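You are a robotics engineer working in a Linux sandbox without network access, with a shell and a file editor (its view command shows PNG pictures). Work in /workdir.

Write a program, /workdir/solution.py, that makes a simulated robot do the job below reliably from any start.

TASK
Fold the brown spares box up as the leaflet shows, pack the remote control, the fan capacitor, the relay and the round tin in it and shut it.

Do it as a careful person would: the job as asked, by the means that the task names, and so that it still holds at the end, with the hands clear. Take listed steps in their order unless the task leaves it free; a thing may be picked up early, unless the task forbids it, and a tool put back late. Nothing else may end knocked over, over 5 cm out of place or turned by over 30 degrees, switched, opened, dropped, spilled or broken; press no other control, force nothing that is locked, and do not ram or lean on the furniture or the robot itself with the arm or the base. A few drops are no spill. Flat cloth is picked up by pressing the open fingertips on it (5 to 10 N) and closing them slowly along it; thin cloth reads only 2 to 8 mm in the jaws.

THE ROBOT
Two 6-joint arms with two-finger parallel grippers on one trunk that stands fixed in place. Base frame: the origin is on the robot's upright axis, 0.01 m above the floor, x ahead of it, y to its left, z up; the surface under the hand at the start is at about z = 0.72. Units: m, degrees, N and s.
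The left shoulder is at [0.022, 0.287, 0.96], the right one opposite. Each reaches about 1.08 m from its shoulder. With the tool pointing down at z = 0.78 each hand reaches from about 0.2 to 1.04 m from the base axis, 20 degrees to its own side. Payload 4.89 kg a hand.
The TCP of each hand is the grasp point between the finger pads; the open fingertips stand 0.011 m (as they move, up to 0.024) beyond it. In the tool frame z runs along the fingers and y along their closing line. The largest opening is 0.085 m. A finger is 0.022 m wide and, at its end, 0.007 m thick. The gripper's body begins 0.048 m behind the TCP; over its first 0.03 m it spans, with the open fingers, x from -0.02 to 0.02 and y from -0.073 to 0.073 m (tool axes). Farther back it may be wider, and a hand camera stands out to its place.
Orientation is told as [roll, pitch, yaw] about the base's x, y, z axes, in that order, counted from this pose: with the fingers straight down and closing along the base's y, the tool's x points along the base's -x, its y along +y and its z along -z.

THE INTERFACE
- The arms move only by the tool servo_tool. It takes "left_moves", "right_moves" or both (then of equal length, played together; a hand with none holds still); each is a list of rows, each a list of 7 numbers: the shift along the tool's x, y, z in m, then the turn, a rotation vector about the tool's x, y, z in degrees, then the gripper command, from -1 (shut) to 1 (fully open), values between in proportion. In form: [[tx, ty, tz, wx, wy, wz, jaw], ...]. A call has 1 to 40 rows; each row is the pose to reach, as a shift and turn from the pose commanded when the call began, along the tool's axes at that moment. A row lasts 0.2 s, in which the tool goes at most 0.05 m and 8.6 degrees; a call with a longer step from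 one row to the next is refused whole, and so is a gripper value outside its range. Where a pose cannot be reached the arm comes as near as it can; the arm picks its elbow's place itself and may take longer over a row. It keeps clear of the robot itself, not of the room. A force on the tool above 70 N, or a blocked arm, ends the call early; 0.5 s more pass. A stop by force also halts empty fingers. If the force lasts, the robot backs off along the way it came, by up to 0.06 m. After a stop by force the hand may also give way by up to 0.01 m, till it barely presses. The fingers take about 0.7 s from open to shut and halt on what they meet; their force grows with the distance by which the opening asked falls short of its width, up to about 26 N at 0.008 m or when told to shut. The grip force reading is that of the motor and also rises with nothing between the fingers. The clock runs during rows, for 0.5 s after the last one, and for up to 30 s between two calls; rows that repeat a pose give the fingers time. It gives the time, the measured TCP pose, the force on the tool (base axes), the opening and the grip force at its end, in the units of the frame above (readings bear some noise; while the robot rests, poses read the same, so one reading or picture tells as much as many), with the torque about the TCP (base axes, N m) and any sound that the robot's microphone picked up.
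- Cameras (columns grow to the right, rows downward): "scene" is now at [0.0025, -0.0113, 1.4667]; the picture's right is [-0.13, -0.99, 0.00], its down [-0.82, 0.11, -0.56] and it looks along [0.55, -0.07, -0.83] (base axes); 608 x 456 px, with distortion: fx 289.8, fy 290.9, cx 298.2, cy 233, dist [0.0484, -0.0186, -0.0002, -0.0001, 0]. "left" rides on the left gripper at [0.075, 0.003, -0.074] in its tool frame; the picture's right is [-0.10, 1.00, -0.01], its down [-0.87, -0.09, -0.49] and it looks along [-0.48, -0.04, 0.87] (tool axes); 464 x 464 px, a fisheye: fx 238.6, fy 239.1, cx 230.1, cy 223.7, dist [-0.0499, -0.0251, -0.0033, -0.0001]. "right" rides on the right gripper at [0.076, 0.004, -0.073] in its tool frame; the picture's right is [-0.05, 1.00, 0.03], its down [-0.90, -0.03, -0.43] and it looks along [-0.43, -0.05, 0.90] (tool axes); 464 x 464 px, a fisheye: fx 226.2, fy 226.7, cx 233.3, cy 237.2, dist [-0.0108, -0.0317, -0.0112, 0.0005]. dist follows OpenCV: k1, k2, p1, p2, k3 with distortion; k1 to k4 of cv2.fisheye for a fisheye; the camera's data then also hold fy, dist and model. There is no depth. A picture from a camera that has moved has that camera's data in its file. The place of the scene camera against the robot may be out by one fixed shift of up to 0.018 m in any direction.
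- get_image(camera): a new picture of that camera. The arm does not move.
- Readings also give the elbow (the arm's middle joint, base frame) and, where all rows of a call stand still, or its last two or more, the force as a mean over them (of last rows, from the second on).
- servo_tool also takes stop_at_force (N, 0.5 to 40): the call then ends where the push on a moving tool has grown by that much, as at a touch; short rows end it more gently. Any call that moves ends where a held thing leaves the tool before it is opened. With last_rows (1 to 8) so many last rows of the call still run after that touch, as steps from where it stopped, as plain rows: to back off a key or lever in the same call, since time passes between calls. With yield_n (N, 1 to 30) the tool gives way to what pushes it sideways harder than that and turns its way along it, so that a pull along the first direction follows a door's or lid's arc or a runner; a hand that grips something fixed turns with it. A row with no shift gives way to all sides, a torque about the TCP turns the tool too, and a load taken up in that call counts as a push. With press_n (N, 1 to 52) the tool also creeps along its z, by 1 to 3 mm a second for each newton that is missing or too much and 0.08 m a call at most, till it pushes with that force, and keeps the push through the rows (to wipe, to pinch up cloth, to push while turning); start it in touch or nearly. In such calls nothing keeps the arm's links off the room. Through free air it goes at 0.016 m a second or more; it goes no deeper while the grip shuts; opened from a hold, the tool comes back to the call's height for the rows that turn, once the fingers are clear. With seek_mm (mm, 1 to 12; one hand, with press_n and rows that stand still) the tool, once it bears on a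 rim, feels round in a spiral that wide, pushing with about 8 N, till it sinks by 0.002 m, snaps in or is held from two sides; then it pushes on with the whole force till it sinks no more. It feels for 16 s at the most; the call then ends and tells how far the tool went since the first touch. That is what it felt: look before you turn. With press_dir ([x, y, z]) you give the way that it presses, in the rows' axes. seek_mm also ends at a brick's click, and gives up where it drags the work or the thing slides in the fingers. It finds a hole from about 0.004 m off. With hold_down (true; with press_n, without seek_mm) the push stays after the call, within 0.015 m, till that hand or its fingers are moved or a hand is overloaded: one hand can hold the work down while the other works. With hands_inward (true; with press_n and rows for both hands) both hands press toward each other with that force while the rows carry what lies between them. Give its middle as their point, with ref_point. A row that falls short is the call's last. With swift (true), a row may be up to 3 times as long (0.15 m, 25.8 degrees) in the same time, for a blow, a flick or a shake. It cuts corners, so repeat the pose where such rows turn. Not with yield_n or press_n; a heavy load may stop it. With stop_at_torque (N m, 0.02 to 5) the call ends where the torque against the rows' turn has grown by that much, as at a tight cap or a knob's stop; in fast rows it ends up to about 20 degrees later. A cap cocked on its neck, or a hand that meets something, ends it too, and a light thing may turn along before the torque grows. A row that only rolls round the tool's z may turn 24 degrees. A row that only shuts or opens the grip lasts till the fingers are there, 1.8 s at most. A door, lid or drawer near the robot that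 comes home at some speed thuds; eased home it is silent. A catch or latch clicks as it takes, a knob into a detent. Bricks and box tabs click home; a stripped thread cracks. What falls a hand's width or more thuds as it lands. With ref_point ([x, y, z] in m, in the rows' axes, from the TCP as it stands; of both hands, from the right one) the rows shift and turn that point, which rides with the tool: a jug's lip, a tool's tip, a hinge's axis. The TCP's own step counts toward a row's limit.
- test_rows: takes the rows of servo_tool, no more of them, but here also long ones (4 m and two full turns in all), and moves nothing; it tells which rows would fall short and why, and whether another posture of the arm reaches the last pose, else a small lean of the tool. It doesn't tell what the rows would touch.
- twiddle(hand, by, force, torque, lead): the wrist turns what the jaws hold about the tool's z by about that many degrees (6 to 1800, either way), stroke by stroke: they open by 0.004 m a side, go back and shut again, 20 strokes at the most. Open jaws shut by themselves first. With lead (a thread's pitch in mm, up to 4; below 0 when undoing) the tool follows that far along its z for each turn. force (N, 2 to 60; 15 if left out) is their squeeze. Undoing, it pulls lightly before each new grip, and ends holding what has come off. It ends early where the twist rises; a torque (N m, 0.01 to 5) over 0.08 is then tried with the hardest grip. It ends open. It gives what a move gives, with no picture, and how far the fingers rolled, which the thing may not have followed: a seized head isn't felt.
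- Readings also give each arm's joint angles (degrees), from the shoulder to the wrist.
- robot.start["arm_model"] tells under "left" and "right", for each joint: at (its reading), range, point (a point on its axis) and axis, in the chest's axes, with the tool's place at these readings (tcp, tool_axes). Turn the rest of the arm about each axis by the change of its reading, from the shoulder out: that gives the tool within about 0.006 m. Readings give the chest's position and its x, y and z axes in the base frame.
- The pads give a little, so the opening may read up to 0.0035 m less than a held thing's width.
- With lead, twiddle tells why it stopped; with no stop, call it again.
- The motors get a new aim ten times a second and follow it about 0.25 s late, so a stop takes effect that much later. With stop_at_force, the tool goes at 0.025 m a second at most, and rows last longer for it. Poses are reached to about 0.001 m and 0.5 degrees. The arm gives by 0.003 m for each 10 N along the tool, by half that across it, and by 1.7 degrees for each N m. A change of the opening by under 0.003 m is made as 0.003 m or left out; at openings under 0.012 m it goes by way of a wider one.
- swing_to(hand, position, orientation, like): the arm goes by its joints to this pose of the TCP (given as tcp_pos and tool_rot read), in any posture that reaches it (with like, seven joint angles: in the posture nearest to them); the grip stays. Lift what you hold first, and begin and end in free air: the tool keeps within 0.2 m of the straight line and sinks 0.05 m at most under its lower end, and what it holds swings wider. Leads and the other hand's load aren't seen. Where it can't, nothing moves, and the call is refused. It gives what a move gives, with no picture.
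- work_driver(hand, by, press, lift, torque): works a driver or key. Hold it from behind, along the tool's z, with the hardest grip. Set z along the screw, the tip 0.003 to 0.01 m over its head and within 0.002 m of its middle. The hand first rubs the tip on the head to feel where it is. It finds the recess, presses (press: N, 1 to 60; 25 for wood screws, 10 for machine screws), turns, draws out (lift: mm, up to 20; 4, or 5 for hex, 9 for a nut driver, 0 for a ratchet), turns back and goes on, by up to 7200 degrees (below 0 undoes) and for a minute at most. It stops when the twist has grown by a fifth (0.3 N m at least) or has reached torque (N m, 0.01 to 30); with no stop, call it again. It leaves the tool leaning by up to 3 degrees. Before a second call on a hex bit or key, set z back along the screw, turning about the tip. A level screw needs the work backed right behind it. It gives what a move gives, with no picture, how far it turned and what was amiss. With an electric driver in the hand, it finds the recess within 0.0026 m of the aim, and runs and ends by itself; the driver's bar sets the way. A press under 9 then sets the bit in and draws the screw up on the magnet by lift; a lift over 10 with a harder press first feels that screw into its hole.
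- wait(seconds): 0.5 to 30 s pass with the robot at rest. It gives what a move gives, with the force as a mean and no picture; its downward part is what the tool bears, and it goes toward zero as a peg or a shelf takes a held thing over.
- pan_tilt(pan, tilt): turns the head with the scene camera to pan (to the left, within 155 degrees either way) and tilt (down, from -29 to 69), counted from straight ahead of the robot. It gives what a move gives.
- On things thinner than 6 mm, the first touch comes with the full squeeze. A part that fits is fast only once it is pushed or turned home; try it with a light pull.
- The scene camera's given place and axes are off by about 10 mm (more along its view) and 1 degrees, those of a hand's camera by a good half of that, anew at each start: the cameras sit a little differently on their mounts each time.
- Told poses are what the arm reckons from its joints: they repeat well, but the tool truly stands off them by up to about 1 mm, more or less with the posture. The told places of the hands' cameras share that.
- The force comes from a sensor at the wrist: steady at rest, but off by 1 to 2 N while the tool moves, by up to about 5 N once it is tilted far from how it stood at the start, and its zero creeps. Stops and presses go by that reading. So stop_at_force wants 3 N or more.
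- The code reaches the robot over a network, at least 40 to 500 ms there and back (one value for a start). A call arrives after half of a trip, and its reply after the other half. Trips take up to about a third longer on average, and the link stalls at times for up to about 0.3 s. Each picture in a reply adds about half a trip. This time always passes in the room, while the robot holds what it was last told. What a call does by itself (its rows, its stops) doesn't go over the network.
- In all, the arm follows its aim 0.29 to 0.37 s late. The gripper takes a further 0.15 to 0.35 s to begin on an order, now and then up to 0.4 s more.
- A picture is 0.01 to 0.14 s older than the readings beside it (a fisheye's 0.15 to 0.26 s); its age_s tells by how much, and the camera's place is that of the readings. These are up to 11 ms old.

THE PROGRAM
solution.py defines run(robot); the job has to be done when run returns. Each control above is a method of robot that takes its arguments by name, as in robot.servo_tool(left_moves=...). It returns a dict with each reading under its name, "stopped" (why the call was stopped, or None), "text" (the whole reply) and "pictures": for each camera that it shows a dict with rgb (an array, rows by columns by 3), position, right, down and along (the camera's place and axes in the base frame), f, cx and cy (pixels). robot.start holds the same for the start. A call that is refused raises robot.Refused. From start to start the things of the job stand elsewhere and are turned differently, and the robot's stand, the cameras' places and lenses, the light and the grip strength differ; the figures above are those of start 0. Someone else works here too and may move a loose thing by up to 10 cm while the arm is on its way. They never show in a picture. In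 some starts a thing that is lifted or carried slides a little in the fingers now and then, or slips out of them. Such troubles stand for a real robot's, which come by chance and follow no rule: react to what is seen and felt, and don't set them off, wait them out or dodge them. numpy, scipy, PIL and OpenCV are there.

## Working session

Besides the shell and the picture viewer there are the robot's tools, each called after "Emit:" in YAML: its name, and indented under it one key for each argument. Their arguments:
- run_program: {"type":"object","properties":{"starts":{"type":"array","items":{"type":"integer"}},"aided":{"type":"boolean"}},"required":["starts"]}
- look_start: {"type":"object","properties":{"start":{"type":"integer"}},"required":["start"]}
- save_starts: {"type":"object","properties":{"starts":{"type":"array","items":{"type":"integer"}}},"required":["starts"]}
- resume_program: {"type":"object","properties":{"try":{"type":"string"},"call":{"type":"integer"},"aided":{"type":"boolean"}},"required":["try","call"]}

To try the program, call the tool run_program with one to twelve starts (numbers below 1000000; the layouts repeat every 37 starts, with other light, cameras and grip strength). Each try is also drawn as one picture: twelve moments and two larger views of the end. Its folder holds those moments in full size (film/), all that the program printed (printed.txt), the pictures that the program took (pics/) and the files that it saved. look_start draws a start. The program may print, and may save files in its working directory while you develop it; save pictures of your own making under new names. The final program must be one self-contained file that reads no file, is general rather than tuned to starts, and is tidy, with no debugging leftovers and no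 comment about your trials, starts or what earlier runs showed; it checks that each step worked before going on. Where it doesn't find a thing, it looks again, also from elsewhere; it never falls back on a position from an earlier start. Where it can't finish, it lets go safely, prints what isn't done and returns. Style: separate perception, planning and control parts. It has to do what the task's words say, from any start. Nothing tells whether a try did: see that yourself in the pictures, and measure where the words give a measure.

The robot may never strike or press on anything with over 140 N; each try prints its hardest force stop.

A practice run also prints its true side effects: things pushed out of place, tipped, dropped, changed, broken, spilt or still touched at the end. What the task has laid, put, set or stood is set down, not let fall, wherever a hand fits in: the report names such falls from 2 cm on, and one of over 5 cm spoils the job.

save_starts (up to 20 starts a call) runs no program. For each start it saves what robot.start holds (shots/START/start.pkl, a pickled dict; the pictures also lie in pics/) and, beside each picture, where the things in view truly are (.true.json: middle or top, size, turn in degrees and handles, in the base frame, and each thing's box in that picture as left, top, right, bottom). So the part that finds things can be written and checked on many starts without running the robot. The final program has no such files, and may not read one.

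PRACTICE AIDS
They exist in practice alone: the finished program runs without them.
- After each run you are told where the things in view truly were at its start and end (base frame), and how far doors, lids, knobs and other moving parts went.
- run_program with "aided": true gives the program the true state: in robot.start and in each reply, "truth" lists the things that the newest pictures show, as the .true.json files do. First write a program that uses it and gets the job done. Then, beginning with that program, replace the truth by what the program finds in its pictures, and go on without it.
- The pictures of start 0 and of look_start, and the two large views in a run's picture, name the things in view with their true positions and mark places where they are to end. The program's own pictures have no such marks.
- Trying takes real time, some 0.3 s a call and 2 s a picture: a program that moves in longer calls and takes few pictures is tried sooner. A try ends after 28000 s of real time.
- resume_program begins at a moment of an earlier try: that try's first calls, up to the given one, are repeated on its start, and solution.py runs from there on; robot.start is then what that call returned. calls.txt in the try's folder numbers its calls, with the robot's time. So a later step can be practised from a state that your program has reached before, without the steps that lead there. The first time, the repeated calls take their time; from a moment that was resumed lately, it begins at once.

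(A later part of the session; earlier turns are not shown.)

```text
truly, at the start (base frame, m): brown spares box middle [0.733, 0.051, 0.725], turned -39.0 degrees; remote control middle [0.556, -0.274, 0.737], turned 37.0 degrees; brown spares box inside top [0.734, 0.052, 0.727], turned -39.0 degrees; fan capacitor middle [0.632, -0.349, 0.737], turned 178.0 degrees; relay middle [0.638, -0.205, 0.738], turned -24.0 degrees; round tin middle [0.629, -0.284, 0.737], turned -96.0 degrees; brown spares box left front ear middle [0.576, 0.054, 0.725], turned to -0.0 degrees (shut 90.0, open 0.0); brown spares box left side middle [0.638, 0.129, 0.725], turned to 0.0 degrees (shut 90.0, open 0.0); brown spares box front wall middle [0.671, -0.025, 0.725], turned to -0.0 degrees (shut 90.0, open 0.0); brown spares box wall top middle [0.652, -0.048, 0.725], turned to -0.0 degrees (shut 90.0, open 0.0); brown spares box inner wall middle [0.633, -0.07, 0.725], turned to -0.0 degrees (shut 90.0, open 0.0); brown spares box left back ear middle [0.7, 0.205, 0.725], turned to 0.0 degrees (shut 90.0, open 0.0); blue picking tray middle [0.584, -0.283, 0.73], turned 178.0 degrees; brown spares box back wall middle [0.796, 0.127, 0.725], turned to -0.0 degrees (shut 90.0, open 0.0); brown spares box right front ear middle [0.766, -0.102, 0.725], turned to -0.0 degrees (shut 90.0, open 0.0); brown spares box right side middle [0.828, -0.027, 0.725], turned to 0.0 degrees (shut 90.0, open 0.0)
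truly, at the end (base frame, m): brown spares box middle [0.732, 0.046, 0.725], turned 5.0 degrees; remote control middle [0.729, 0.082, 0.735], turned 95.0 degrees; brown spares box inside top [0.732, 0.047, 0.727], turned 5.0 degrees; fan capacitor middle [0.684, 0.02, 0.736], turned -84.0 degrees; relay middle [0.74, 0.024, 0.737], turned -85.0 degrees; round tin middle [0.793, 0.028, 0.736], turned -76.0 degrees; blue picking tray middle [0.584, -0.283, 0.73], turned 178.0 degrees; brown spares box right back ear middle [0.793, 0.12, 0.752], turned to 89.5 degrees (shut 90.0, open 0.0); brown spares box left side middle [0.636, 0.037, 0.752], turned to 89.5 degrees (shut 90.0, open 0.0); brown spares box left lid wing middle [0.641, 0.041, 0.757], turned to 92.6 degrees (shut 90.0, open 0.0); brown spares box wall top middle [0.739, -0.022, 0.778], turned to 85.6 degrees (shut 90.0, open 0.0); brown spares box back wall middle [0.725, 0.118, 0.752], turned to 87.7 degrees (shut 90.0, open 0.0); brown spares box right lid wing middle [0.822, 0.059, 0.757], turned to 95.5 degrees (shut 90.0, open 0.0); blue shirt middle [1.251, 0.302, 0.771], its own corners (two of the hem, then the upper outer ends) [[1.196, 0.226, 0.731], [1.244, 0.322, 0.729], [1.296, 0.157, 0.739], [1.161, 0.289, 0.728]], the middle of its top edge [1.348, 0.365, 0.732], 12% lying open; brown spares box front wall middle [0.739, -0.026, 0.752], turned to 89.5 degrees (shut 90.0, open 0.0); brown spares box right side middle [0.829, 0.055, 0.752], turned to 89.5 degrees (shut 90.0, open 0.0)
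truly, parts that move: brown spares box left front ear turns from 90 (shut) to 0 (open) degrees: -0 at the start, -23.9 to 145.5 on the way, 89.6 at the end; brown spares box left side turns from 90 (shut) to 0 (open) degrees: 0 at the start, 0 to 144.8 on the way, 89.5 at the end; brown spares box front wall turns from 90 (shut) to 0 (open) degrees: -0 at the start, -0 to 92.9 on the way, 89.5 at the end; brown spares box wall top turns from 90 (shut) to 0 (open) degrees: -0 at the start, -0.3 to 90.3 on the way, 85.6 at the end; brown spares box inner wall turns from 90 (shut) to 0 (open) degrees: -0 at the start, -0 to 121.4 on the way, 93.6 at the end; brown spares box left back ear turns from 90 (shut) to 0 (open) degrees: 0 at the start, -23.9 to 155.6 on the way, 89.6 at the end; brown spares box back wall turns from 90 (shut) to 0 (open) degrees: -0 at the start, -1.5 to 90.5 on the way, 87.7 at the end; brown spares box right front ear turns from 90 (shut) to 0 (open) degrees: -0 at the start, -25.3 to 144.2 on the way, 89.6 at the end
pack the remote control: the item slipped out of the fingers
pack the relay: the item slipped out of the fingers

start 135: the program ran to its end; ended at 1216 s after 549 calls; force stops 0; side effects: none; picture: runs/062_start135/film.png
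truly, at the start (base frame, m): brown spares box middle [0.756, 0.2, 0.739], turned -48.0 degrees; remote control middle [0.555, -0.108, 0.75], turned 156.0 degrees; brown spares box inside top [0.757, 0.201, 0.74], turned -48.0 degrees; fan capacitor middle [0.532, -0.02, 0.751], turned -92.0 degrees; relay middle [0.472, -0.054, 0.751], turned -6.0 degrees; round tin middle [0.478, -0.133, 0.75], turned -175.0 degrees; brown spares box left side middle [0.673, 0.291, 0.739], turned to 0.0 degrees (shut 90.0, open 0.0); brown spares box left back ear middle [0.745, 0.356, 0.739], turned to 0.0 degrees (shut 90.0, open 0.0); brown spares box back wall middle [0.828, 0.266, 0.739], turned to -0.0 degrees (shut 90.0, open 0.0); brown spares box left front ear middle [0.601, 0.225, 0.739], turned to -0.0 degrees (shut 90.0, open 0.0); brown spares box left lid wing middle [0.824, 0.414, 0.739], turned to 0.0 degrees (shut 90.0, open 0.0); blue picking tray middle [0.518, -0.092, 0.743], turned -24.0 degrees; brown spares box front wall middle [0.683, 0.134, 0.739], turned to -0.0 degrees (shut 90.0, open 0.0); brown spares box lid middle [0.897, 0.329, 0.739], turned to 0.0 degrees (shut 90.0, open 0.0); brown spares box wall top middle [0.661, 0.113, 0.739], turned to -0.0 degrees (shut 90.0, open 0.0); brown spares box inner wall middle [0.639, 0.094, 0.739], turned to -0.0 degrees (shut 90.0, open 0.0)
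truly, at the end (base frame, m): brown spares box middle [0.756, 0.199, 0.739], turned -2.0 degrees; remote control middle [0.752, 0.236, 0.75], turned 88.0 degrees; brown spares box inside top [0.756, 0.2, 0.74], turned -2.0 degrees; fan capacitor middle [0.705, 0.179, 0.751], turned -92.0 degrees; relay middle [0.757, 0.178, 0.75], turned 88.0 degrees; round tin middle [0.813, 0.172, 0.75], turned -157.0 degrees; blue picking tray middle [0.518, -0.092, 0.743], turned -24.0 degrees; brown spares box right back ear middle [0.826, 0.265, 0.766], turned to 89.5 degrees (shut 90.0, open 0.0); brown spares box back wall middle [0.758, 0.271, 0.765], turned to 87.6 degrees (shut 90.0, open 0.0); brown spares box left side middle [0.659, 0.202, 0.765], turned to 89.3 degrees (shut 90.0, open 0.0); brown spares box left lid wing middle [0.665, 0.206, 0.772], turned to 93.4 degrees (shut 90.0, open 0.0); brown spares box right lid wing middle [0.846, 0.199, 0.772], turned to 93.8 degrees (shut 90.0, open 0.0); brown spares box right side middle [0.852, 0.195, 0.765], turned to 89.3 degrees (shut 90.0, open 0.0); brown spares box lid middle [0.756, 0.206, 0.792], turned to 92.3 degrees (shut 90.0, open 0.0); brown spares box left back ear middle [0.691, 0.269, 0.766], turned to 89.5 degrees (shut 90.0, open 0.0); brown spares box wall top middle [0.753, 0.13, 0.792], turned to 82.4 degrees (shut 90.0, open 0.0)
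truly, parts that move: brown spares box left side turns from 90 (shut) to 0 (open) degrees: 0 at the start, 0 to 143.1 on the way, 89.3 at the end; brown spares box left back ear turns from 90 (shut) to 0 (open) degrees: 0 at the start, -19.2 to 158.5 on the way, 89.5 at the end; brown spares box back wall turns from 90 (shut) to 0 (open) degrees: -0 at the start, -1.6 to 90.5 on the way, 87.6 at the end; brown spares box left front ear turns from 90 (shut) to 0 (open) degrees: -0 at the start, -19.2 to 145.6 on the way, 89.6 at the end; brown spares box left lid wing turns from 90 (shut) to 0 (open) degrees: 0 at the start, -0.1 to 159.5 on the way, 93.4 at the end; brown spares box front wall turns from 90 (shut) to 0 (open) degrees: -0 at the start, -0 to 92.9 on the way, 89.5 at the end; brown spares box lid turns from 90 (shut) to 0 (open) degrees: 0 at the start, -1.1 to 92.3 on the way, 92.3 at the end; brown spares box wall top turns from 90 (shut) to 0 (open) degrees: -0 at the start, -0 to 89.6 on the way, 82.4 at the end
fold up the right side: the fold isn't seen to have stayed

start 136: the program ran to its end; ended at 1249 s after 529 calls; force stops 0; side effects: none; picture: runs/062_start136/film.png
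truly, at the start (base frame, m): brown spares box middle [0.766, 0.051, 0.726], turned -35.0 degrees; remote control middle [0.57, -0.246, 0.737], turned 112.0 degrees; brown spares box inside top [0.767, 0.052, 0.727], turned -35.0 degrees; fan capacitor middle [0.571, -0.124, 0.739], turned 139.0 degrees; relay middle [0.546, -0.191, 0.74], turned -172.0 degrees; round tin middle [0.49, -0.206, 0.737], turned 94.0 degrees; brown spares box left side middle [0.665, 0.122, 0.726], turned to 0.0 degrees (shut 90.0, open 0.0); blue picking tray middle [0.567, -0.202, 0.73], turned -50.0 degrees; brown spares box left back ear middle [0.722, 0.202, 0.726], turned to 0.0 degrees (shut 90.0, open 0.0); brown spares box left front ear middle [0.609, 0.042, 0.726], turned to -0.0 degrees (shut 90.0, open 0.0); brown spares box left lid wing middle [0.787, 0.274, 0.726], turned to 0.0 degrees (shut 90.0, open 0.0); brown spares box back wall middle [0.823, 0.131, 0.726], turned to -0.0 degrees (shut 90.0, open 0.0); brown spares box front wall middle [0.709, -0.029, 0.726], turned to -0.0 degrees (shut 90.0, open 0.0); brown spares box wall top middle [0.692, -0.054, 0.726], turned to -0.0 degrees (shut 90.0, open 0.0); brown spares box inner wall middle [0.675, -0.078, 0.726], turned to -0.0 degrees (shut 90.0, open 0.0); brown spares box lid middle [0.876, 0.207, 0.726], turned to 0.0 degrees (shut 90.0, open 0.0)
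truly, at the end (base frame, m): brown spares box middle [0.778, 0.062, 0.726], turned 9.0 degrees; remote control middle [0.775, 0.098, 0.736], turned 98.0 degrees; brown spares box inside top [0.778, 0.064, 0.727], turned 9.0 degrees; fan capacitor middle [0.722, 0.031, 0.738], turned 98.0 degrees; relay middle [0.787, 0.039, 0.739], turned -81.0 degrees; round tin middle [0.838, 0.048, 0.737], turned 106.0 degrees; blue picking tray middle [0.567, -0.202, 0.73], turned -50.0 degrees; brown spares box right back ear middle [0.834, 0.14, 0.753], turned to 89.5 degrees (shut 90.0, open 0.0); brown spares box back wall middle [0.767, 0.134, 0.753], turned to 87.6 degrees (shut 90.0, open 0.0); brown spares box right lid wing middle [0.868, 0.08, 0.758], turned to 91.9 degrees (shut 90.0, open 0.0); brown spares box left side middle [0.683, 0.047, 0.753], turned to 89.4 degrees (shut 90.0, open 0.0); brown spares box left lid wing middle [0.687, 0.052, 0.758], turned to 90.7 degrees (shut 90.0, open 0.0); brown spares box right side middle [0.874, 0.077, 0.753], turned to 89.4 degrees (shut 90.0, open 0.0); brown spares box lid middle [0.777, 0.069, 0.778], turned to 92.9 degrees (shut 90.0, open 0.0); brown spares box wall top middle [0.789, -0.006, 0.779], turned to 85.1 degrees (shut 90.0, open 0.0); brown spares box left back ear middle [0.701, 0.119, 0.753], turned to 89.5 degrees (shut 90.0, open 0.0)
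truly, parts that move: brown spares box left side turns from 90 (shut) to 0 (open) degrees: 0 at the start, 0 to 145.2 on the way, 89.4 at the end; brown spares box left back ear turns from 90 (shut) to 0 (open) degrees: 0 at the start, -25.1 to 158.5 on the way, 89.5 at the end; brown spares box left front ear turns from 90 (shut) to 0 (open) degrees: -0 at the start, -25.1 to 145.2 on the way, 89.6 at the end; brown spares box left lid wing turns from 90 (shut) to 0 (open) degrees: 0 at the start, -0.2 to 154.9 on the way, 90.7 at the end; brown spares box back wall turns from 90 (shut) to 0 (open) degrees: -0 at the start, -1.5 to 90.5 on the way, 87.6 at the end; brown spares box front wall turns from 90 (shut) to 0 (open) degrees: -0 at the start, -0 to 91.9 on the way, 89.5 at the end; brown spares box wall top turns from 90 (shut) to 0 (open) degrees: -0 at the start, -0.6 to 90.1 on the way, 85.1 at the end; brown spares box inner wall turns from 90 (shut) to 0 (open) degrees: -0 at the start, -0 to 121.7 on the way, 94.1 at the end
pack the round tin: the round tin isn't where it was

start 138: the program ran to its end; ended at 218 s after 138 calls; force stops 0; side effects: none; picture: runs/062_start138/film.png
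truly, at the start (base frame, m): brown spares box middle [0.642, 0.061, 0.73], turned -20.0 degrees; remote control middle [0.451, -0.198, 0.742], turned 125.0 degrees; brown spares box inside top [0.642, 0.063, 0.732], turned -20.0 degrees; fan capacitor middle [0.413, -0.099, 0.743], turned 146.0 degrees; relay middle [0.363, -0.153, 0.744], turned 96.0 degrees; round tin middle [0.319, -0.216, 0.742], turned -100.0 degrees; brown spares box left side middle [0.526, 0.102, 0.73], turned to 0.0 degrees (shut 90.0, open 0.0); brown spares box left front ear middle [0.493, 0.01, 0.73], turned to -0.0 degrees (shut 90.0, open 0.0); brown spares box front wall middle [0.609, -0.031, 0.73], turned to -0.0 degrees (shut 90.0, open 0.0); brown spares box left back ear middle [0.558, 0.194, 0.73], turned to 0.0 degrees (shut 90.0, open 0.0); brown spares box wall top middle [0.599, -0.059, 0.73], turned to -0.0 degrees (shut 90.0, open 0.0); brown spares box back wall middle [0.674, 0.154, 0.73], turned to -0.0 degrees (shut 90.0, open 0.0); brown spares box inner wall middle [0.589, -0.087, 0.73], turned to -0.0 degrees (shut 90.0, open 0.0); brown spares box right side middle [0.758, 0.02, 0.73], turned to 0.0 degrees (shut 90.0, open 0.0); brown spares box left lid wing middle [0.601, 0.282, 0.73], turned to 0.0 degrees (shut 90.0, open 0.0); brown spares box right front ear middle [0.725, -0.072, 0.73], turned to -0.0 degrees (shut 90.0, open 0.0)
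truly, at the end (base frame, m): brown spares box middle [0.642, 0.061, 0.73], turned -20.0 degrees; remote control middle [0.451, -0.198, 0.742], turned 125.0 degrees; brown spares box inside top [0.642, 0.063, 0.732], turned -20.0 degrees; fan capacitor middle [0.413, -0.099, 0.743], turned 146.0 degrees; relay middle [0.363, -0.153, 0.744], turned 96.0 degrees; round tin middle [0.319, -0.216, 0.742], turned -100.0 degrees; blue picking tray middle [0.403, -0.19, 0.735], turned -43.0 degrees; brown spares box lid flap middle [0.735, 0.325, 0.73], turned to 0.0 degrees (shut 90.0, open 0.0); brown spares box left lid wing middle [0.601, 0.282, 0.73], turned to 0.0 degrees (shut 90.0, open 0.0); brown spares box lid middle [0.705, 0.242, 0.73], turned to 0.0 degrees (shut 90.0, open 0.0); brown spares box inner wall middle [0.589, -0.087, 0.73], turned to -0.0 degrees (shut 90.0, open 0.0); brown spares box wall top middle [0.599, -0.059, 0.73], turned to -0.0 degrees (shut 90.0, open 0.0); brown spares box right lid wing middle [0.812, 0.207, 0.73], turned to 0.0 degrees (shut 90.0, open 0.0); brown spares box left front ear middle [0.493, 0.01, 0.73], turned to -0.0 degrees (shut 90.0, open 0.0); brown spares box front wall middle [0.609, -0.031, 0.73], turned to -0.0 degrees (shut 90.0, open 0.0); brown spares box left back ear middle [0.558, 0.194, 0.73], turned to 0.0 degrees (shut 90.0, open 0.0)
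truly, parts that move: brown spares box left side turns from 90 (shut) to 0 (open) degrees: 0 at the start, 0 to 0 on the way, 0 at the end; brown spares box left front ear turns from 90 (shut) to 0 (open) degrees: -0 at the start, -0 to -0 on the way, -0 at the end; brown spares box front wall turns from 90 (shut) to 0 (open) degrees: -0 at the start, -0 to -0 on the way, -0 at the end; brown spares box left back ear turns from 90 (shut) to 0 (open) degrees: 0 at the start, 0 to 0 on the way, 0 at the end; brown spares box wall top turns from 90 (shut) to 0 (open) degrees: -0 at the start, -0 to -0 on the way, -0 at the end; brown spares box back wall turns from 90 (shut) to 0 (open) degrees: -0 at the start, -0 to -0 on the way, -0 at the end; brown spares box inner wall turns from 90 (shut) to 0 (open) degrees: -0 at the start, -0 to -0 on the way, -0 at the end; brown spares box right side turns from 90 (shut) to 0 (open) degrees: 0 at the start, 0 to 0 on the way, 0 at the end
find the blank: the pictures of the blank don't agree
find the blank: the pictures of the blank don't agree
find the blank: the pictures of the blank don't agree
find the blank: the pictures of the blank don't agree
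```

```bash
cd /workdir && cat mock1.out | tail -50 && ls runs | tail -30 && wc -l src/*
```

```text
0: [10 slide(0,0,45)] [11 slide(0,0,30)] [13 r:con:6] [14 r:cap:6] [15 r:rel:6] [16 r:tin:6] T=870 calls=378 cpu=29
1: [2 slide(20,0,0)] [5 slide(0,0,-15)] [10 slide(0,0,0)] [13 l:con:6] [14 l:cap:6] [15 l:rel:6] [16 l:tin:6] [17 slide(0,0,15)] T=981 calls=437 cpu=30
2: [10 slide(0,0,45)] [13 r:con:6] [14 r:cap:6] [15 r:rel:6] [16 l:tin:6] T=853 calls=366 cpu=31
3: [10 slide(0,0,60)] [13 r:con:6] [14 r:cap:6] [15 r:rel:5] [16 r:tin:6] T=852 calls=364 cpu=36
4: [1 slide(-20,0,0)] [3 slide(-20,0,-15)] [5 slide(-20,-20,-15)] [10 slide(-20,-20,30)] [12 slide(-20,-20,15)] [13 l:con:6] [14 l:cap:6] [15 l:rel:6] [16 l:tin:6] [17 slide(-20,-40,15)] T=1041 calls=457 cpu=34
5: [10 slide(0,0,60)] [13 r:con:6] [14 r:cap:6] [15 r:rel:4] [16 r:tin:6] T=860 calls=365 cpu=28
6: [10 slide(0,0,45)] [11 10s] [13 r:con:6] [14 r:cap:6] [15 r:rel:6] [16 r:tin:6] T=842 calls=362 cpu=50
7: [3 slide(-0,-20,0)] [4 gap-3] [5 slide(-0,-80,15)] [10 11s] [13 l:con:6] [14 l:cap:5] [15 l:rel:6] [16 l:tin:6] T=882 calls=382 cpu=52
8: [5 slide(0,20,0)] [7 slide(-20,0,0)] [10 slide(-20,0,60)] [11 9s] [13 r:con:6 8s] [14 r:cap:6] [15 r:rel:6] [16 r:tin:6] T=863 calls=372 cpu=51
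9: [5 slide(-0,20,0)] [10 slide(-20,0,45) 14s] [13 l:con:6] [14 r:cap:6] [15 l:rel:6] [16 l:tin:6] T=885 calls=386 cpu=54
10: [10 slide(0,0,45) 11s] [13 r:con:6] [14 r:cap:6] [15 r:rel:6] [16 r:tin:6] T=851 calls=363 cpu=45
11: [2 slide(0,-20,15)] [3 slide(0,-40,0)] [5 10s] [6 13s] [13 l:con:6] [14 l:cap:6] [15 l:rel:6] [16 l:tin:6] [17 slide(0,-40,15)] T=949 calls=409 cpu=50
12: [1 slide(-20,0,0)] [10 slide(-40,0,30)] [13 r:con:6] [14 r:cap:6] [15 r:rel:6] [16 l:tin:6] [17 slide(-40,0,30)] T=914 calls=402 cpu=33
13: [7 slide(0,0,0)] [10 slide(0,0,60)] [13 l:con:6] [14 r:cap:6] [15 l:rel:6] [16 l:tin:6] T=886 calls=379 cpu=35
14: [7 slide(0,0,15)] [10 slide(0,0,60)] [13 l:con:6] [14 r:cap:6] [15 l:rel:6] [16 l:tin:6] T=889 calls=388 cpu=30
15: [10 slide(0,0,60)] [13 l:con:6] [14 r:rel:6 r:cap:6] [16 l:tin:6] [17 slide(0,0,30)] T=900 calls=387 cpu=29
16: [7 slide(0,0,15)] [10 slide(0,0,75)] [13 r:con:6] [14 r:cap:6] [15 r:rel:6] [16 r:tin:6] T=853 calls=366 cpu=31
17: [10 slide(0,0,45)] [13 r:con:6] [14 r:cap:6] [15 r:rel:6] [16 r:tin:6] T=847 calls=363 cpu=34
19: [11 slide(0,0,-15)] [13 r:con:6] [14 r:cap:6] [15 r:rel:6] [16 r:tin:6] [17 slide(0,0,15)] T=837 calls=368 cpu=37
20: [13 l:con:6] [14 l:cap:6] [15 l:rel:3] [16 l:tin:6] [17 slide(0,0,15)] T=907 calls=393 cpu=39
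18: [2 slide(-0,20,-30) 14s] [3 slide(-0,20,-15)] [4 slide(0,0,30) 40s] [5 slide(0,0,15)] [10 slide(0,0,0)] [12 slide(0,0,30)] [13 slide(0,0,15) l:con:6] [14 slide(60,-20,15) r:cap:6] [15 r:rel:6] [16 l:tin:6] [17 slide(40,-20,15)] T=1108 calls=491 cpu=99
21: [10 slide(0,0,45)] [13 r:con:6] [14 r:cap:6] [15 r:rel:6] [16 r:tin:6] T=857 calls=366 cpu=35
22: [4 slide(0,0,15) gap-4] [5 slide(0,0,30) slide(0,0,15)] [6 slide(20,0,15)] [7 retry right hand has no free way slide(20,-20,15)] [10 slide(20,-40,15)] [13 l:con:6] [14 l:cap:6] [15 l:rel:6] [16 l:tin:6] T=1024 calls=459 cpu=40
23: [10 slide(0,0,45)] [13 r:con:6] [14 r:cap:6] [15 r:rel:6] [16 r:tin:6] T=860 calls=367 cpu=30
24: [10 slide(0,0,60)] [13 l:con:6] [14 r:cap:6] [15 l:rel:6] [16 l:tin:6] [17 slide(0,0,45)] T=913 calls=390 cpu=29
25: [5 slide(0,20,15)] [10 slide(0,20,45)] [13 r:con:6] [14 r:cap:6] [15 r:rel:6] [16 r:tin:6] T=871 calls=382 cpu=31
26: [13 r:con:6] [14 r:cap:6] [15 r:rel:6] [16 r:tin:6] [17 slide(0,0,15)] T=832 calls=356 cpu=29
27: [10 slide(0,0,45)] [11 slide(0,0,15)] [13 r:con:6] [14 r:cap:6] [15 r:rel:6] [16 l:tin:6] T=872 calls=379 cpu=27
28: [10 slide(0,0,60)] [13 l:con:6] [14 r:cap:6] [15 r:rel:6] [16 l:tin:6] [17 slide(0,0,45)] T=909 calls=388 cpu=27
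29: [5 slide(-20,0,-15)] [7 slide(-20,-20,0)] [10 slide(-20,-20,60)] [13 r:con:6] [14 r:cap:6] [15 r:rel:6] [16 r:tin:6] T=883 calls=385 cpu=32
30: [10 slide(-20,0,45)] [13 l:con:6] [14 r:cap:6] [15 l:rel:5] [16 l:tin:6] T=893 calls=389 cpu=34
31: [5 slide(0,0,-15)] [10 slide(0,0,45)] [13 r:con:3] [14 r:rel:6 r:cap:6] [16 r:tin:6] T=856 calls=370 cpu=35
32: [3 slide(0,0,-15)] [10 slide(0,-20,15)] [13 r:con:6] [14 r:cap:6] [15 r:rel:6] [16 r:tin:6] T=854 calls=373 cpu=36
33: [5 slide(0,0,30)] [10 slide(0,0,0)] [13 l:con:6] [14 l:cap:6] [15 l:rel:6] [16 l:tin:6] [17 slide(0,0,15)] T=912 calls=401 cpu=38
34: [10 slide(0,0,45)] [13 r:con:6] [14 l:cap:6] [15 l:rel:6] [16 l:tin:6] [17 slide(0,0,30)] T=892 calls=382 cpu=37
35: [5 slide(0,0,-15)] [10 slide(0,0,45)] [11 slide(0,0,30)] [13 r:con:6] [14 r:rel:6 r:cap:6] [16 r:tin:6] T=894 calls=387 cpu=38
36: [10 slide(0,0,45)] [11 slide(0,0,30)] [13 l:con:6] [14 r:cap:6] [15 l:rel:6] [16 l:tin:6] T=895 calls=391 cpu=35
060_start16
060_start18
060_start2
060_start21
060_start22
060_start26
060_start3
060_start7
061_start1
061_start2
061_start21
061_start26
061_start3
061_start5
061_start6
061_start7
061_start8
061_start9
062_start121
062_start123
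062_start124
062_start125
062_start126
062_start128
062_start130
062_start131
062_start134
062_start135
062_start136
062_start138
  365 src/0_model.py
  303 src/1_perception.py
   93 src/2_items.py
  322 src/3_strokes.py
  257 src/4_planner.py
  115 src/5_control.py
  422 src/6_job.py
 1877 total
```

```bash
cd /workdir && cat src/6_job.py
```

```text
# ======================================================================================
# The job
# ======================================================================================

ATTEMPTS, LOOKS, TOUCH = 4, 3, 4.0
SURVEY = {LEFT: (((-50, 110, 290), -60), ((-30, 50, 280), 60), ((-190, 200, 230), 0)),
          RIGHT: (((-20, -90, 280), 60), ((-40, -120, 270), -60), ((-110, -260, 240), 0))}


def require(condition, trouble):
    if not condition:
        raise Failed(trouble)


class Worker:
    """The skills that the steps share: seeing the box, holding it, sliding it and making strokes."""

    def __init__(self, robot):
        self.hands = Hands(robot)
        self.box = self.planner = None
        self.holds, self.items, self.packed, self.doubted = {}, {}, [], np.zeros(3)

    def travel(self, hand, goal, may_park=True):
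        """Takes a hand to a pose; the other one makes way unless it holds the box."""
        other, start = OTHER[hand], self.hands.measured(hand).jaws(self.hands.aim[hand].w)
        has_room = gap(Arm(hand, goal).body, self.hands.arm(other).body) > -ARM_GAP
        route = has_room and self.planner.route(hand, start, goal, self.box, self.hands.arm(other))
        if not route:
            if other in self.holds or not may_park:
                raise Blocked(f"the {hand} hand has no free way")
            self.travel(other, self.planner.parking(other, [start, goal]), False)
            return self.travel(hand, goal, False)
        self.hands.follow(hand, route)
        if np.linalg.norm(route[-1].p - goal.p) > 1:
            self.hands.play({hand: [goal]})

    def gets_to(self, hand, goal):
        """Takes a hand to a pose if it can get there, and tells so."""
        with contextlib.suppress(Blocked):
            self.travel(hand, goal)
            return True
        return False

    def make_way(self, hand, *other_poses):
        """Parks a hand, unless it holds the box."""
        parking = self.planner.parking(hand, [self.hands.aim[OTHER[hand]], *other_poses])
        if hand not in self.holds and np.linalg.norm(self.hands.aim[hand].p - parking.p) > 30:
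            self.gets_to(hand, parking)

    def perform(self, **strokes):
        """Makes the moves of one hand, or of both together."""
        rise = 0.0
        for moves in zip(*strokes.values()):
            paths = {hand: [self.box.frame(pose.shifted(z=rise)) for pose in move.poses]
                     for hand, move in zip(strokes, moves)}
            self.hands.play(paths, moves[0].speed)
            self.box = self.box.changed(**moves[0].folds)
            if moves[0].dwell:
                self.hands.wait(moves[0].dwell)
            if moves[0].gauges:
                rise = lowest(self.hands.measured(*strokes)) - self.box["z"] - CARD

    def stroke(self, hand, moves):
        self.travel(hand, self.box.frame(moves[0].poses[0]))
        self.perform(**{hand: moves})

    def view_from(self, hand, eye, target, roll=None):
        """A picture from about an eye point, or None where the hand can't get there."""
        self.make_way(OTHER[hand])
        roll = self.hands.arm(hand).roll if roll is None else roll
        pose = self.planner.viewpoint(hand, eye, target, roll, self.box, self.hands.arm(OTHER[hand]))
        return self.hands.view(hand) if pose and self.gets_to(hand, pose) else None

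    def sightings(self, hand, *unknown):
        """Looks at the box from one side after another; yields each time its place and the creases are seen."""
        loose = [name for name in PANELS if abs(self.box[name]) > 2 and not (self.box.locked and name in ROLLED)]
        self.make_way(OTHER[hand])
        poses = self.planner.best_viewpoints(hand, self.hands.aim[hand], self.box, unknown, self.hands.arm(OTHER[hand]))
        for _ in itertools.islice((pose for pose in poses if self.gets_to(hand, pose)), LOOKS):
            found = locate(self.box, self.hands.view(hand), loose, unknown)
            if found:
                self.box = found
                yield found

    def look(self, hand):
        expected = self.box
        require(any(self.sightings(hand)), "the box is not to be seen")
        require(remoteness(self.box, expected) < 15, "the box isn't where it was expected")

    def let_go(self, *hands):
        for hand in hands:
            hold = self.holds.pop(hand, None)
            if hold:
                self.hands.ease(hand)
                if hold[0].poses[0].w:
                    self.hands.grip(hand, hold[0].poses[0].w)
                self.hands.play({hand: [self.hands.aim[hand].shifted(z=15)]})

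    def take_hold(self, hand, hold):
        """Sets a hand on the box, without bearing down yet."""
        self.let_go(hand)
        self.stroke(hand, hold)
        self.holds[hand] = hold

    def slide(self, place):
        """Slides the box to a place: by a wall once one stands, till then with fingertips pressed on it."""
        for hand in (RIGHT, LEFT):
            hold = self.planner.carrying_hold(hand, grips(self.box) or LOW_HOLDS[hand], self.box, place)
            if hold:
                break
        require(hold, "the box can't be slid")
        self.let_go(*HANDS)
        self.make_way(OTHER[hand])
        self.take_hold(hand, hold)
        if grips(self.box):
            self.hands.play({hand: [passed.frame(hold[-1].poses[-1]) for passed in slide_path(self.box, place)]}, 50)
        else:
            self.hands.press(hand, 14)
            self.hands.press(hand, 14, [self.hands.aim[hand].shifted(*place.frame.o - self.box.frame.o)])
        self.box = place

    def prepare(self, force, *ways):
        """Brings the box to where a way fits and holds it down there. Gives the working hand and the strokes.

        The first phase of a way names the working hand first and the holding one second.
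        """
        for phase, *_ in ways:
            _, holder = phase
            phase[holder] = sorted(phase[holder], key=lambda hold: hold is not self.holds.get(holder))
        place, (pair, *later) = self.planner.stage(self.box, ways)
        (worker, moves), (holder, hold) = pair.items()
        if place is not self.box or self.holds.get(holder) is not hold:
            if place is not self.box:
                self.slide(place)
            self.let_go(worker)
            if self.holds.get(holder) is not hold:
                self.let_go(holder)
                self.make_way(worker, self.box.frame(hold[0].poses[0]))
                self.take_hold(holder, hold)
            self.hands.press(holder, force)
            self.look(worker)
        return worker, moves, *later

    def prepare_free(self, phase):
        """Brings the box to where some strokes fit and leaves it free there. Gives the strokes."""
        place, (strokes,) = self.planner.stage(self.box, [[phase]])
        if place is not self.box:
            self.slide(place)
        self.let_go(*HANDS)
        self.look(next(iter(strokes)))
        return strokes.values()

    def withdraw(self, hand):
        """Lets go of whatever a hand holds or touches, and backs it off."""
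        self.hands.aim_as_measured(hand)
        pose = self.hands.aim[hand]
        height = pose.tip[2] - self.box["z"]
        if hand == self.hands.carrier:
            self.hands.carrier = None
            self.hands.play({hand: [pose.shifted(z=-height)]}, 20, stop_at_force=TOUCH)
        elif hand in self.holds or min(height - 30, self.box.clearance(self.hands.arm(hand).balls)) > 30:
            return self.let_go(hand)
        self.hands.play({hand: [self.hands.aim[hand].backed(3)]})
        self.hands.loosen(hand)
        self.hands.play({hand: [within_reach(hand, self.hands.aim[hand].backed(60))]}, 40)

    def recover(self, trouble):
        """Frees both hands after some trouble, and notes a place of the box that blocked one."""
        if isinstance(trouble, Blocked):
            self.planner.awkward.append(self.box)
        for hand in sorted(HANDS, key=self.holds.__contains__) if self.box else ():
            with contextlib.suppress(Failed, self.hands.robot.Refused):
                self.withdraw(hand)

    def stand_clear(self):
        for hand in HANDS if self.box else ():
            with contextlib.suppress(Failed, self.hands.robot.Refused):
                self.make_way(hand)


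class Job(Worker):
    """The steps, in the leaflet's order. Each raises Failed unless it is seen or felt to have worked."""

    def steps(self):
        def both(label, step):
            return [(label.format(side), functools.partial(step, side)) for side in (RIGHT, LEFT)]

        return [("find the blank", self.survey),
                *both("fold up the {} side", self.fold_side),
                *both("fold in the {} front ear", self.fold_front_ear),
                ("fold up the front wall", self.fold_front_wall),
                ("roll the front wall over and lock it", self.lock_front_wall),
                *both("fold in the {} back ear", self.fold_back_ear),
                ("fold up the back wall", self.fold_back_wall),
                *both("fold in the lid's {} wing", self.fold_wing),
                ("fold in the lid's flap", self.fold_flap),
                *((f"pack the {name}", functools.partial(self.pack, name)) for name in ITEMS),
                ("shut the box", self.shut)]

    def glance(self):
        """Finds blank and leaflet roughly, turning the head where they are not in sight."""
        views = [self.hands.view(camera) for camera in (LEFT, RIGHT, "scene")]
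        matches = [find_blank(view, TABLE_GUESS) for view in views]
        for pan in (35, -35, 0):
            if max(score for score, _ in matches) < 0.45:
                self.hands.robot.pan_tilt(pan=pan, tilt=50)
                views.append(self.hands.view("scene"))
                matches.append(find_blank(views[-1], TABLE_GUESS))
        (score, box), view = max(zip(matches, views), key=lambda match: match[0][0] + 0.1 * match[1].fisheye)
        require(score > 0.4, "the blank is not to be seen")
        self.box, _ = fit(box, [view], dict(x=20, y=20, z=20, yaw=5))
        self.planner = Planner(self.box, find_leaflet(views, self.box), None)
        return views

    def survey(self):
        """Measures the blank from several sides, which also shows how the cameras truly sit."""
        overviews = self.glance()
        views = [self.view_from(hand, *self.box.frame([eye, (0, -SIGN[hand] * 40, 0)]), roll)
                 for hand in HANDS for eye, roll in SURVEY[hand]]
        views = [view for view in views if view]
        mounts = [self.hands.mounts[hand] for hand in HANDS]
        box, shares = fit(search_box(self.box, views[0]), views, dict(x=20, y=20, z=20, yaw=5), mounts, (20, 10, 5, 3, 3))
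        require(min(shares) > 0.5, "the pictures of the blank don't agree")
        fit(box, overviews[2:], {}, [self.hands.mounts["scene"]], (20, 10, 5, 3))
        views += overviews
        self.box, self.planner = box, Planner(box, find_leaflet(views, box), find_tray(views, box))

    def check_fold(self, hand, name, least):
        """Looks at a crease till it is seen folded, at about the angle expected or at one seen before."""
        angles = [self.box[name]]
        for box in self.sightings(hand, name):
            if box[name] >= least and min(abs(box[name] - angle) for angle in angles) < 7:
                return
            angles.append(box[name])
        self.box = self.box.changed(**{name: np.median(angles[-LOOKS:])})
        raise Failed("the fold isn't seen to have stayed")

    def fold(self, name, least, force, *ways):
        hand, moves = self.prepare(force, *ways)
        self.stroke(hand, moves)
        self.check_fold(hand, name, least)

    def fold_side(self, side):
        self.fold(f"{side}_side", 78, 48, *([{hand: side_strokes(self.box, side, hand), holder: LOW_HOLDS[holder]}]
                                            for hand, holder in OTHER.items()))

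    def fold_front_ear(self, side):
        name = f"{side}_front_ear"
        self.fold(name, 72, 30, [{RIGHT: ear_strokes(self.box, name), LEFT: BACK_HOLDS}])

    def fold_front_wall(self):
        if self.box["front_wall"] < 14:
            self.stroke(RIGHT, *self.prepare_free({RIGHT: tipping_strokes(self.box)}))
            self.check_fold(RIGHT, "front_wall", 14)
        self.fold("front_wall", 42, 30, [{RIGHT: front_wall_strokes(), LEFT: BACK_HOLDS}])

    def lock_front_wall(self):
        def way(lean, yaw):
            tabs = tab_stroke(yaw, lean)
            return [{RIGHT: [roll + tabs[:2] for roll in roll_strokes(yaw)], LEFT: BACK_HOLDS},
                    {LEFT: top_holds(yaw), RIGHT: [tabs]}]

        _, roll, lock = self.prepare(30, *(way(lean, yaw) for lean in (0, 15, -15, 30, -30) for yaw in (180, 0)))
        self.hands.clicks, tabs = 0, lock[RIGHT]
        self.stroke(RIGHT, roll)
        self.holds[RIGHT] = wall_grip(tabs[0].poses[0].R)
        for _ in range(ATTEMPTS):
            if self.hands.measured(RIGHT).w > 11:
                self.hands.loosen(RIGHT)
                self.perform(right=tabs[:2])
        self.take_hold(LEFT, lock[LEFT])
        self.hands.press(LEFT, 38)
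        for _ in range(ATTEMPTS):
            self.perform(right=tabs[2:])
            if self.hands.clicks >= 2:
                break
        self.let_go(LEFT, RIGHT)
        if not self.hands.clicks:
            self.box = self.box.changed(front_wall=52, wall_top=50, inner_wall=62)
        self.check_fold(RIGHT, "front_wall", 84)
        self.box = self.box.changed(**ROLLED, locked=True)

    def fold_back_ear(self, side):
        name = f"{side}_back_ear"
        self.fold(name, 80, 25, [{LEFT: ear_strokes(self.box, name), RIGHT: WALL_GRIPS}])

    def fold_back_wall(self):
        _, moves = self.prepare(25, [{LEFT: back_wall_strokes(self.box), RIGHT: WALL_GRIPS}])
        self.travel(LEFT, self.box.frame(moves[0].poses[0].shifted(z=10)))
        self.hands.ease(RIGHT)
        level = self.hands.aim[RIGHT]
        edge = self.box.frame((0, WALL_FRONT, 0))
        tipping = [Frame.about(edge, self.box.frame.R[:, 0], angle)(level) for angle in range(0, 9, 2)]
        self.hands.play({RIGHT: tipping})
        self.perform(left=moves[:2])
        self.hands.play({RIGHT: tipping[::-1]})
        self.hands.press(RIGHT, 25)
        self.perform(left=moves[2:])
        self.check_fold(LEFT, "back_wall", 30)

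    def fold_wing(self, side):
        name = f"{side}_wing"
        if self.box[name] < 45:
            self.fold(name, 45, 25, [{LEFT: wing_strokes(self.box, side), RIGHT: WALL_GRIPS}])
        self.fold(name, 88, 25, [{LEFT: wing_squeezes(self.box, side), RIGHT: WALL_GRIPS}])

    def fold_flap(self):
        self.fold("flap", 50, 25, [{LEFT: flap_strokes(self.box), RIGHT: WALL_GRIPS}])

    def search_items(self):
        """Finds the items still to be packed in pictures from all round the tray, and if need be round the box."""
        require(self.planner.tray, "the tray is not to be seen")
        for middle in (self.planner.tray.frame.o, self.box.frame.o):
            floor = np.array([*middle[:2], self.box["z"] + TRAY_FLOOR])
            eyes = [floor + (110 * cos(way), 110 * sin(way), 230) for way in (90, 0, -90, 180)]
            views = [view for view in (self.view_from(RIGHT, eye, floor) for eye in eyes) if view]
            found = find_items(views, floor) if views else {}
            self.items = {name: found[name] for name in ITEMS if name in found and name not in self.packed}
            if self.items:
                return
        raise Failed("no item is to be seen")

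    def next_grasps(self):
        """The first item that has room for the fingers, and its roomiest grasps."""
        options = {name: list(grasps(name, self.items, self.box)) for name in self.items}
        rooms = {name: max(room for room, _, _ in options[name]) for name in options}
        name = max(rooms, key=lambda name: min(rooms[name], 3))
        return name, [option for option in options[name] if option[0] > rooms[name] - 1]

    def close_look(self, hand, name, pick):
        """An item as it lies just before it is taken. One that was found twice at the same place needn't show again."""
        item, poses = self.items[name], [pick.backed(height).jaws(MAX_OPENING) for height in (30, SAFE_HEIGHT)]
        self.travel(hand, max(poses, key=lambda pose: self.box.clearance(Arm(hand, pose).balls) > 5))
        confirmed = confirm_item(self.hands.view(hand), name, item)
        if not confirmed and np.linalg.norm(item.frame.o - self.doubted) > 5:
            self.doubted = item.frame.o
            raise Failed(f"the {name} isn't where it was")
        return confirmed or item

    def pick_up(self, hand, name, pick):
        """Takes an item. Gives the pose in which it was taken."""
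        pick = self.close_look(hand, name, pick).frame(self.items[name].frame.inverse()(pick))
        self.hands.play({hand: [pick.shifted(z=self.hands.aim[hand].p[2] - pick.p[2])]}, still=2)
        self.hands.play({hand: [pick]}, stop_at_force=1.5 * TOUCH)
        require(self.hands.measured(hand).p[2] < pick.p[2] + 4, "a finger met something")
        self.hands.grip(hand, 0)
        require(5 < pick.w - self.hands.measured(hand).w < 26, "the fingers didn't close on it")
        return pick

    def set_down(self, hand, pose):
        """Lowers a carried item until it touches. Lets go of it if that is near a pose, and tells so."""
        self.travel(hand, pose.backed(SAFE_HEIGHT - 10).jaws(0))
        self.hands.play({hand: [pose.backed(-4).jaws(0)]}, 20, stop_at_force=TOUCH)
        landed = self.hands.measured(hand).p[2] < pose.p[2] + 12
        if landed:
            self.hands.carrier = None
            self.hands.loosen(hand)
        self.hands.play({hand: [self.hands.aim[hand].backed(30)]})
        return landed

    def pack_one(self):
        if not self.items:
            self.let_go(*HANDS)
            self.look(RIGHT)
            self.search_items()
        name, options = self.next_grasps()
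        place, hand, pick, put = self.planner.transfer(self.box, options)
        if place is not self.box:
            self.slide(place)
            self.let_go(*HANDS)
            self.look(hand)
        self.make_way(OTHER[hand], pick, self.box.frame(put))
        pick = self.pick_up(hand, name, pick)
        self.hands.carrier = hand
        if not self.set_down(hand, self.box.frame(put)):
            self.set_down(hand, pick)
            raise Failed("something is in the way in the box")
        self.look(hand)
        self.packed.append(name)
        del self.items[name]

    def pack(self, name):
        try:
            while name not in self.packed:
                self.pack_one()
        except Failed:
            self.items = {}
            raise

    def shut(self):
        lid, tuck = self.prepare_free({LEFT: lid_strokes(self.box), RIGHT: tuck_strokes(self.box)})
        self.stroke(RIGHT, tuck[:1])
        self.stroke(LEFT, lid[:3])
        self.perform(right=tuck[1:3])
        self.perform(left=lid[3:4], right=tuck[3:4])
        self.perform(right=tuck[4:])
        self.perform(left=lid[4:])
        self.check_fold(RIGHT, "lid", 86)


def attempt(job, label, step):
    """Tries a step until it has worked. Tells whether it has."""
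    for _ in range(ATTEMPTS):
        try:
            step()
            job.planner.awkward.clear()
            return True
        except (Failed, job.hands.robot.Refused) as trouble:
            print(f"{label}: {trouble}")
            job.recover(trouble)
    return False


def run(robot):
    job = Job(robot)
    left_to_do = job.steps()
    while left_to_do and attempt(job, *left_to_do[0]):
        del left_to_do[0]
    job.stand_clear()
    print("Not done: " + "; ".join(label for label, _ in left_to_do) if left_to_do else "The box is packed and shut.")
```

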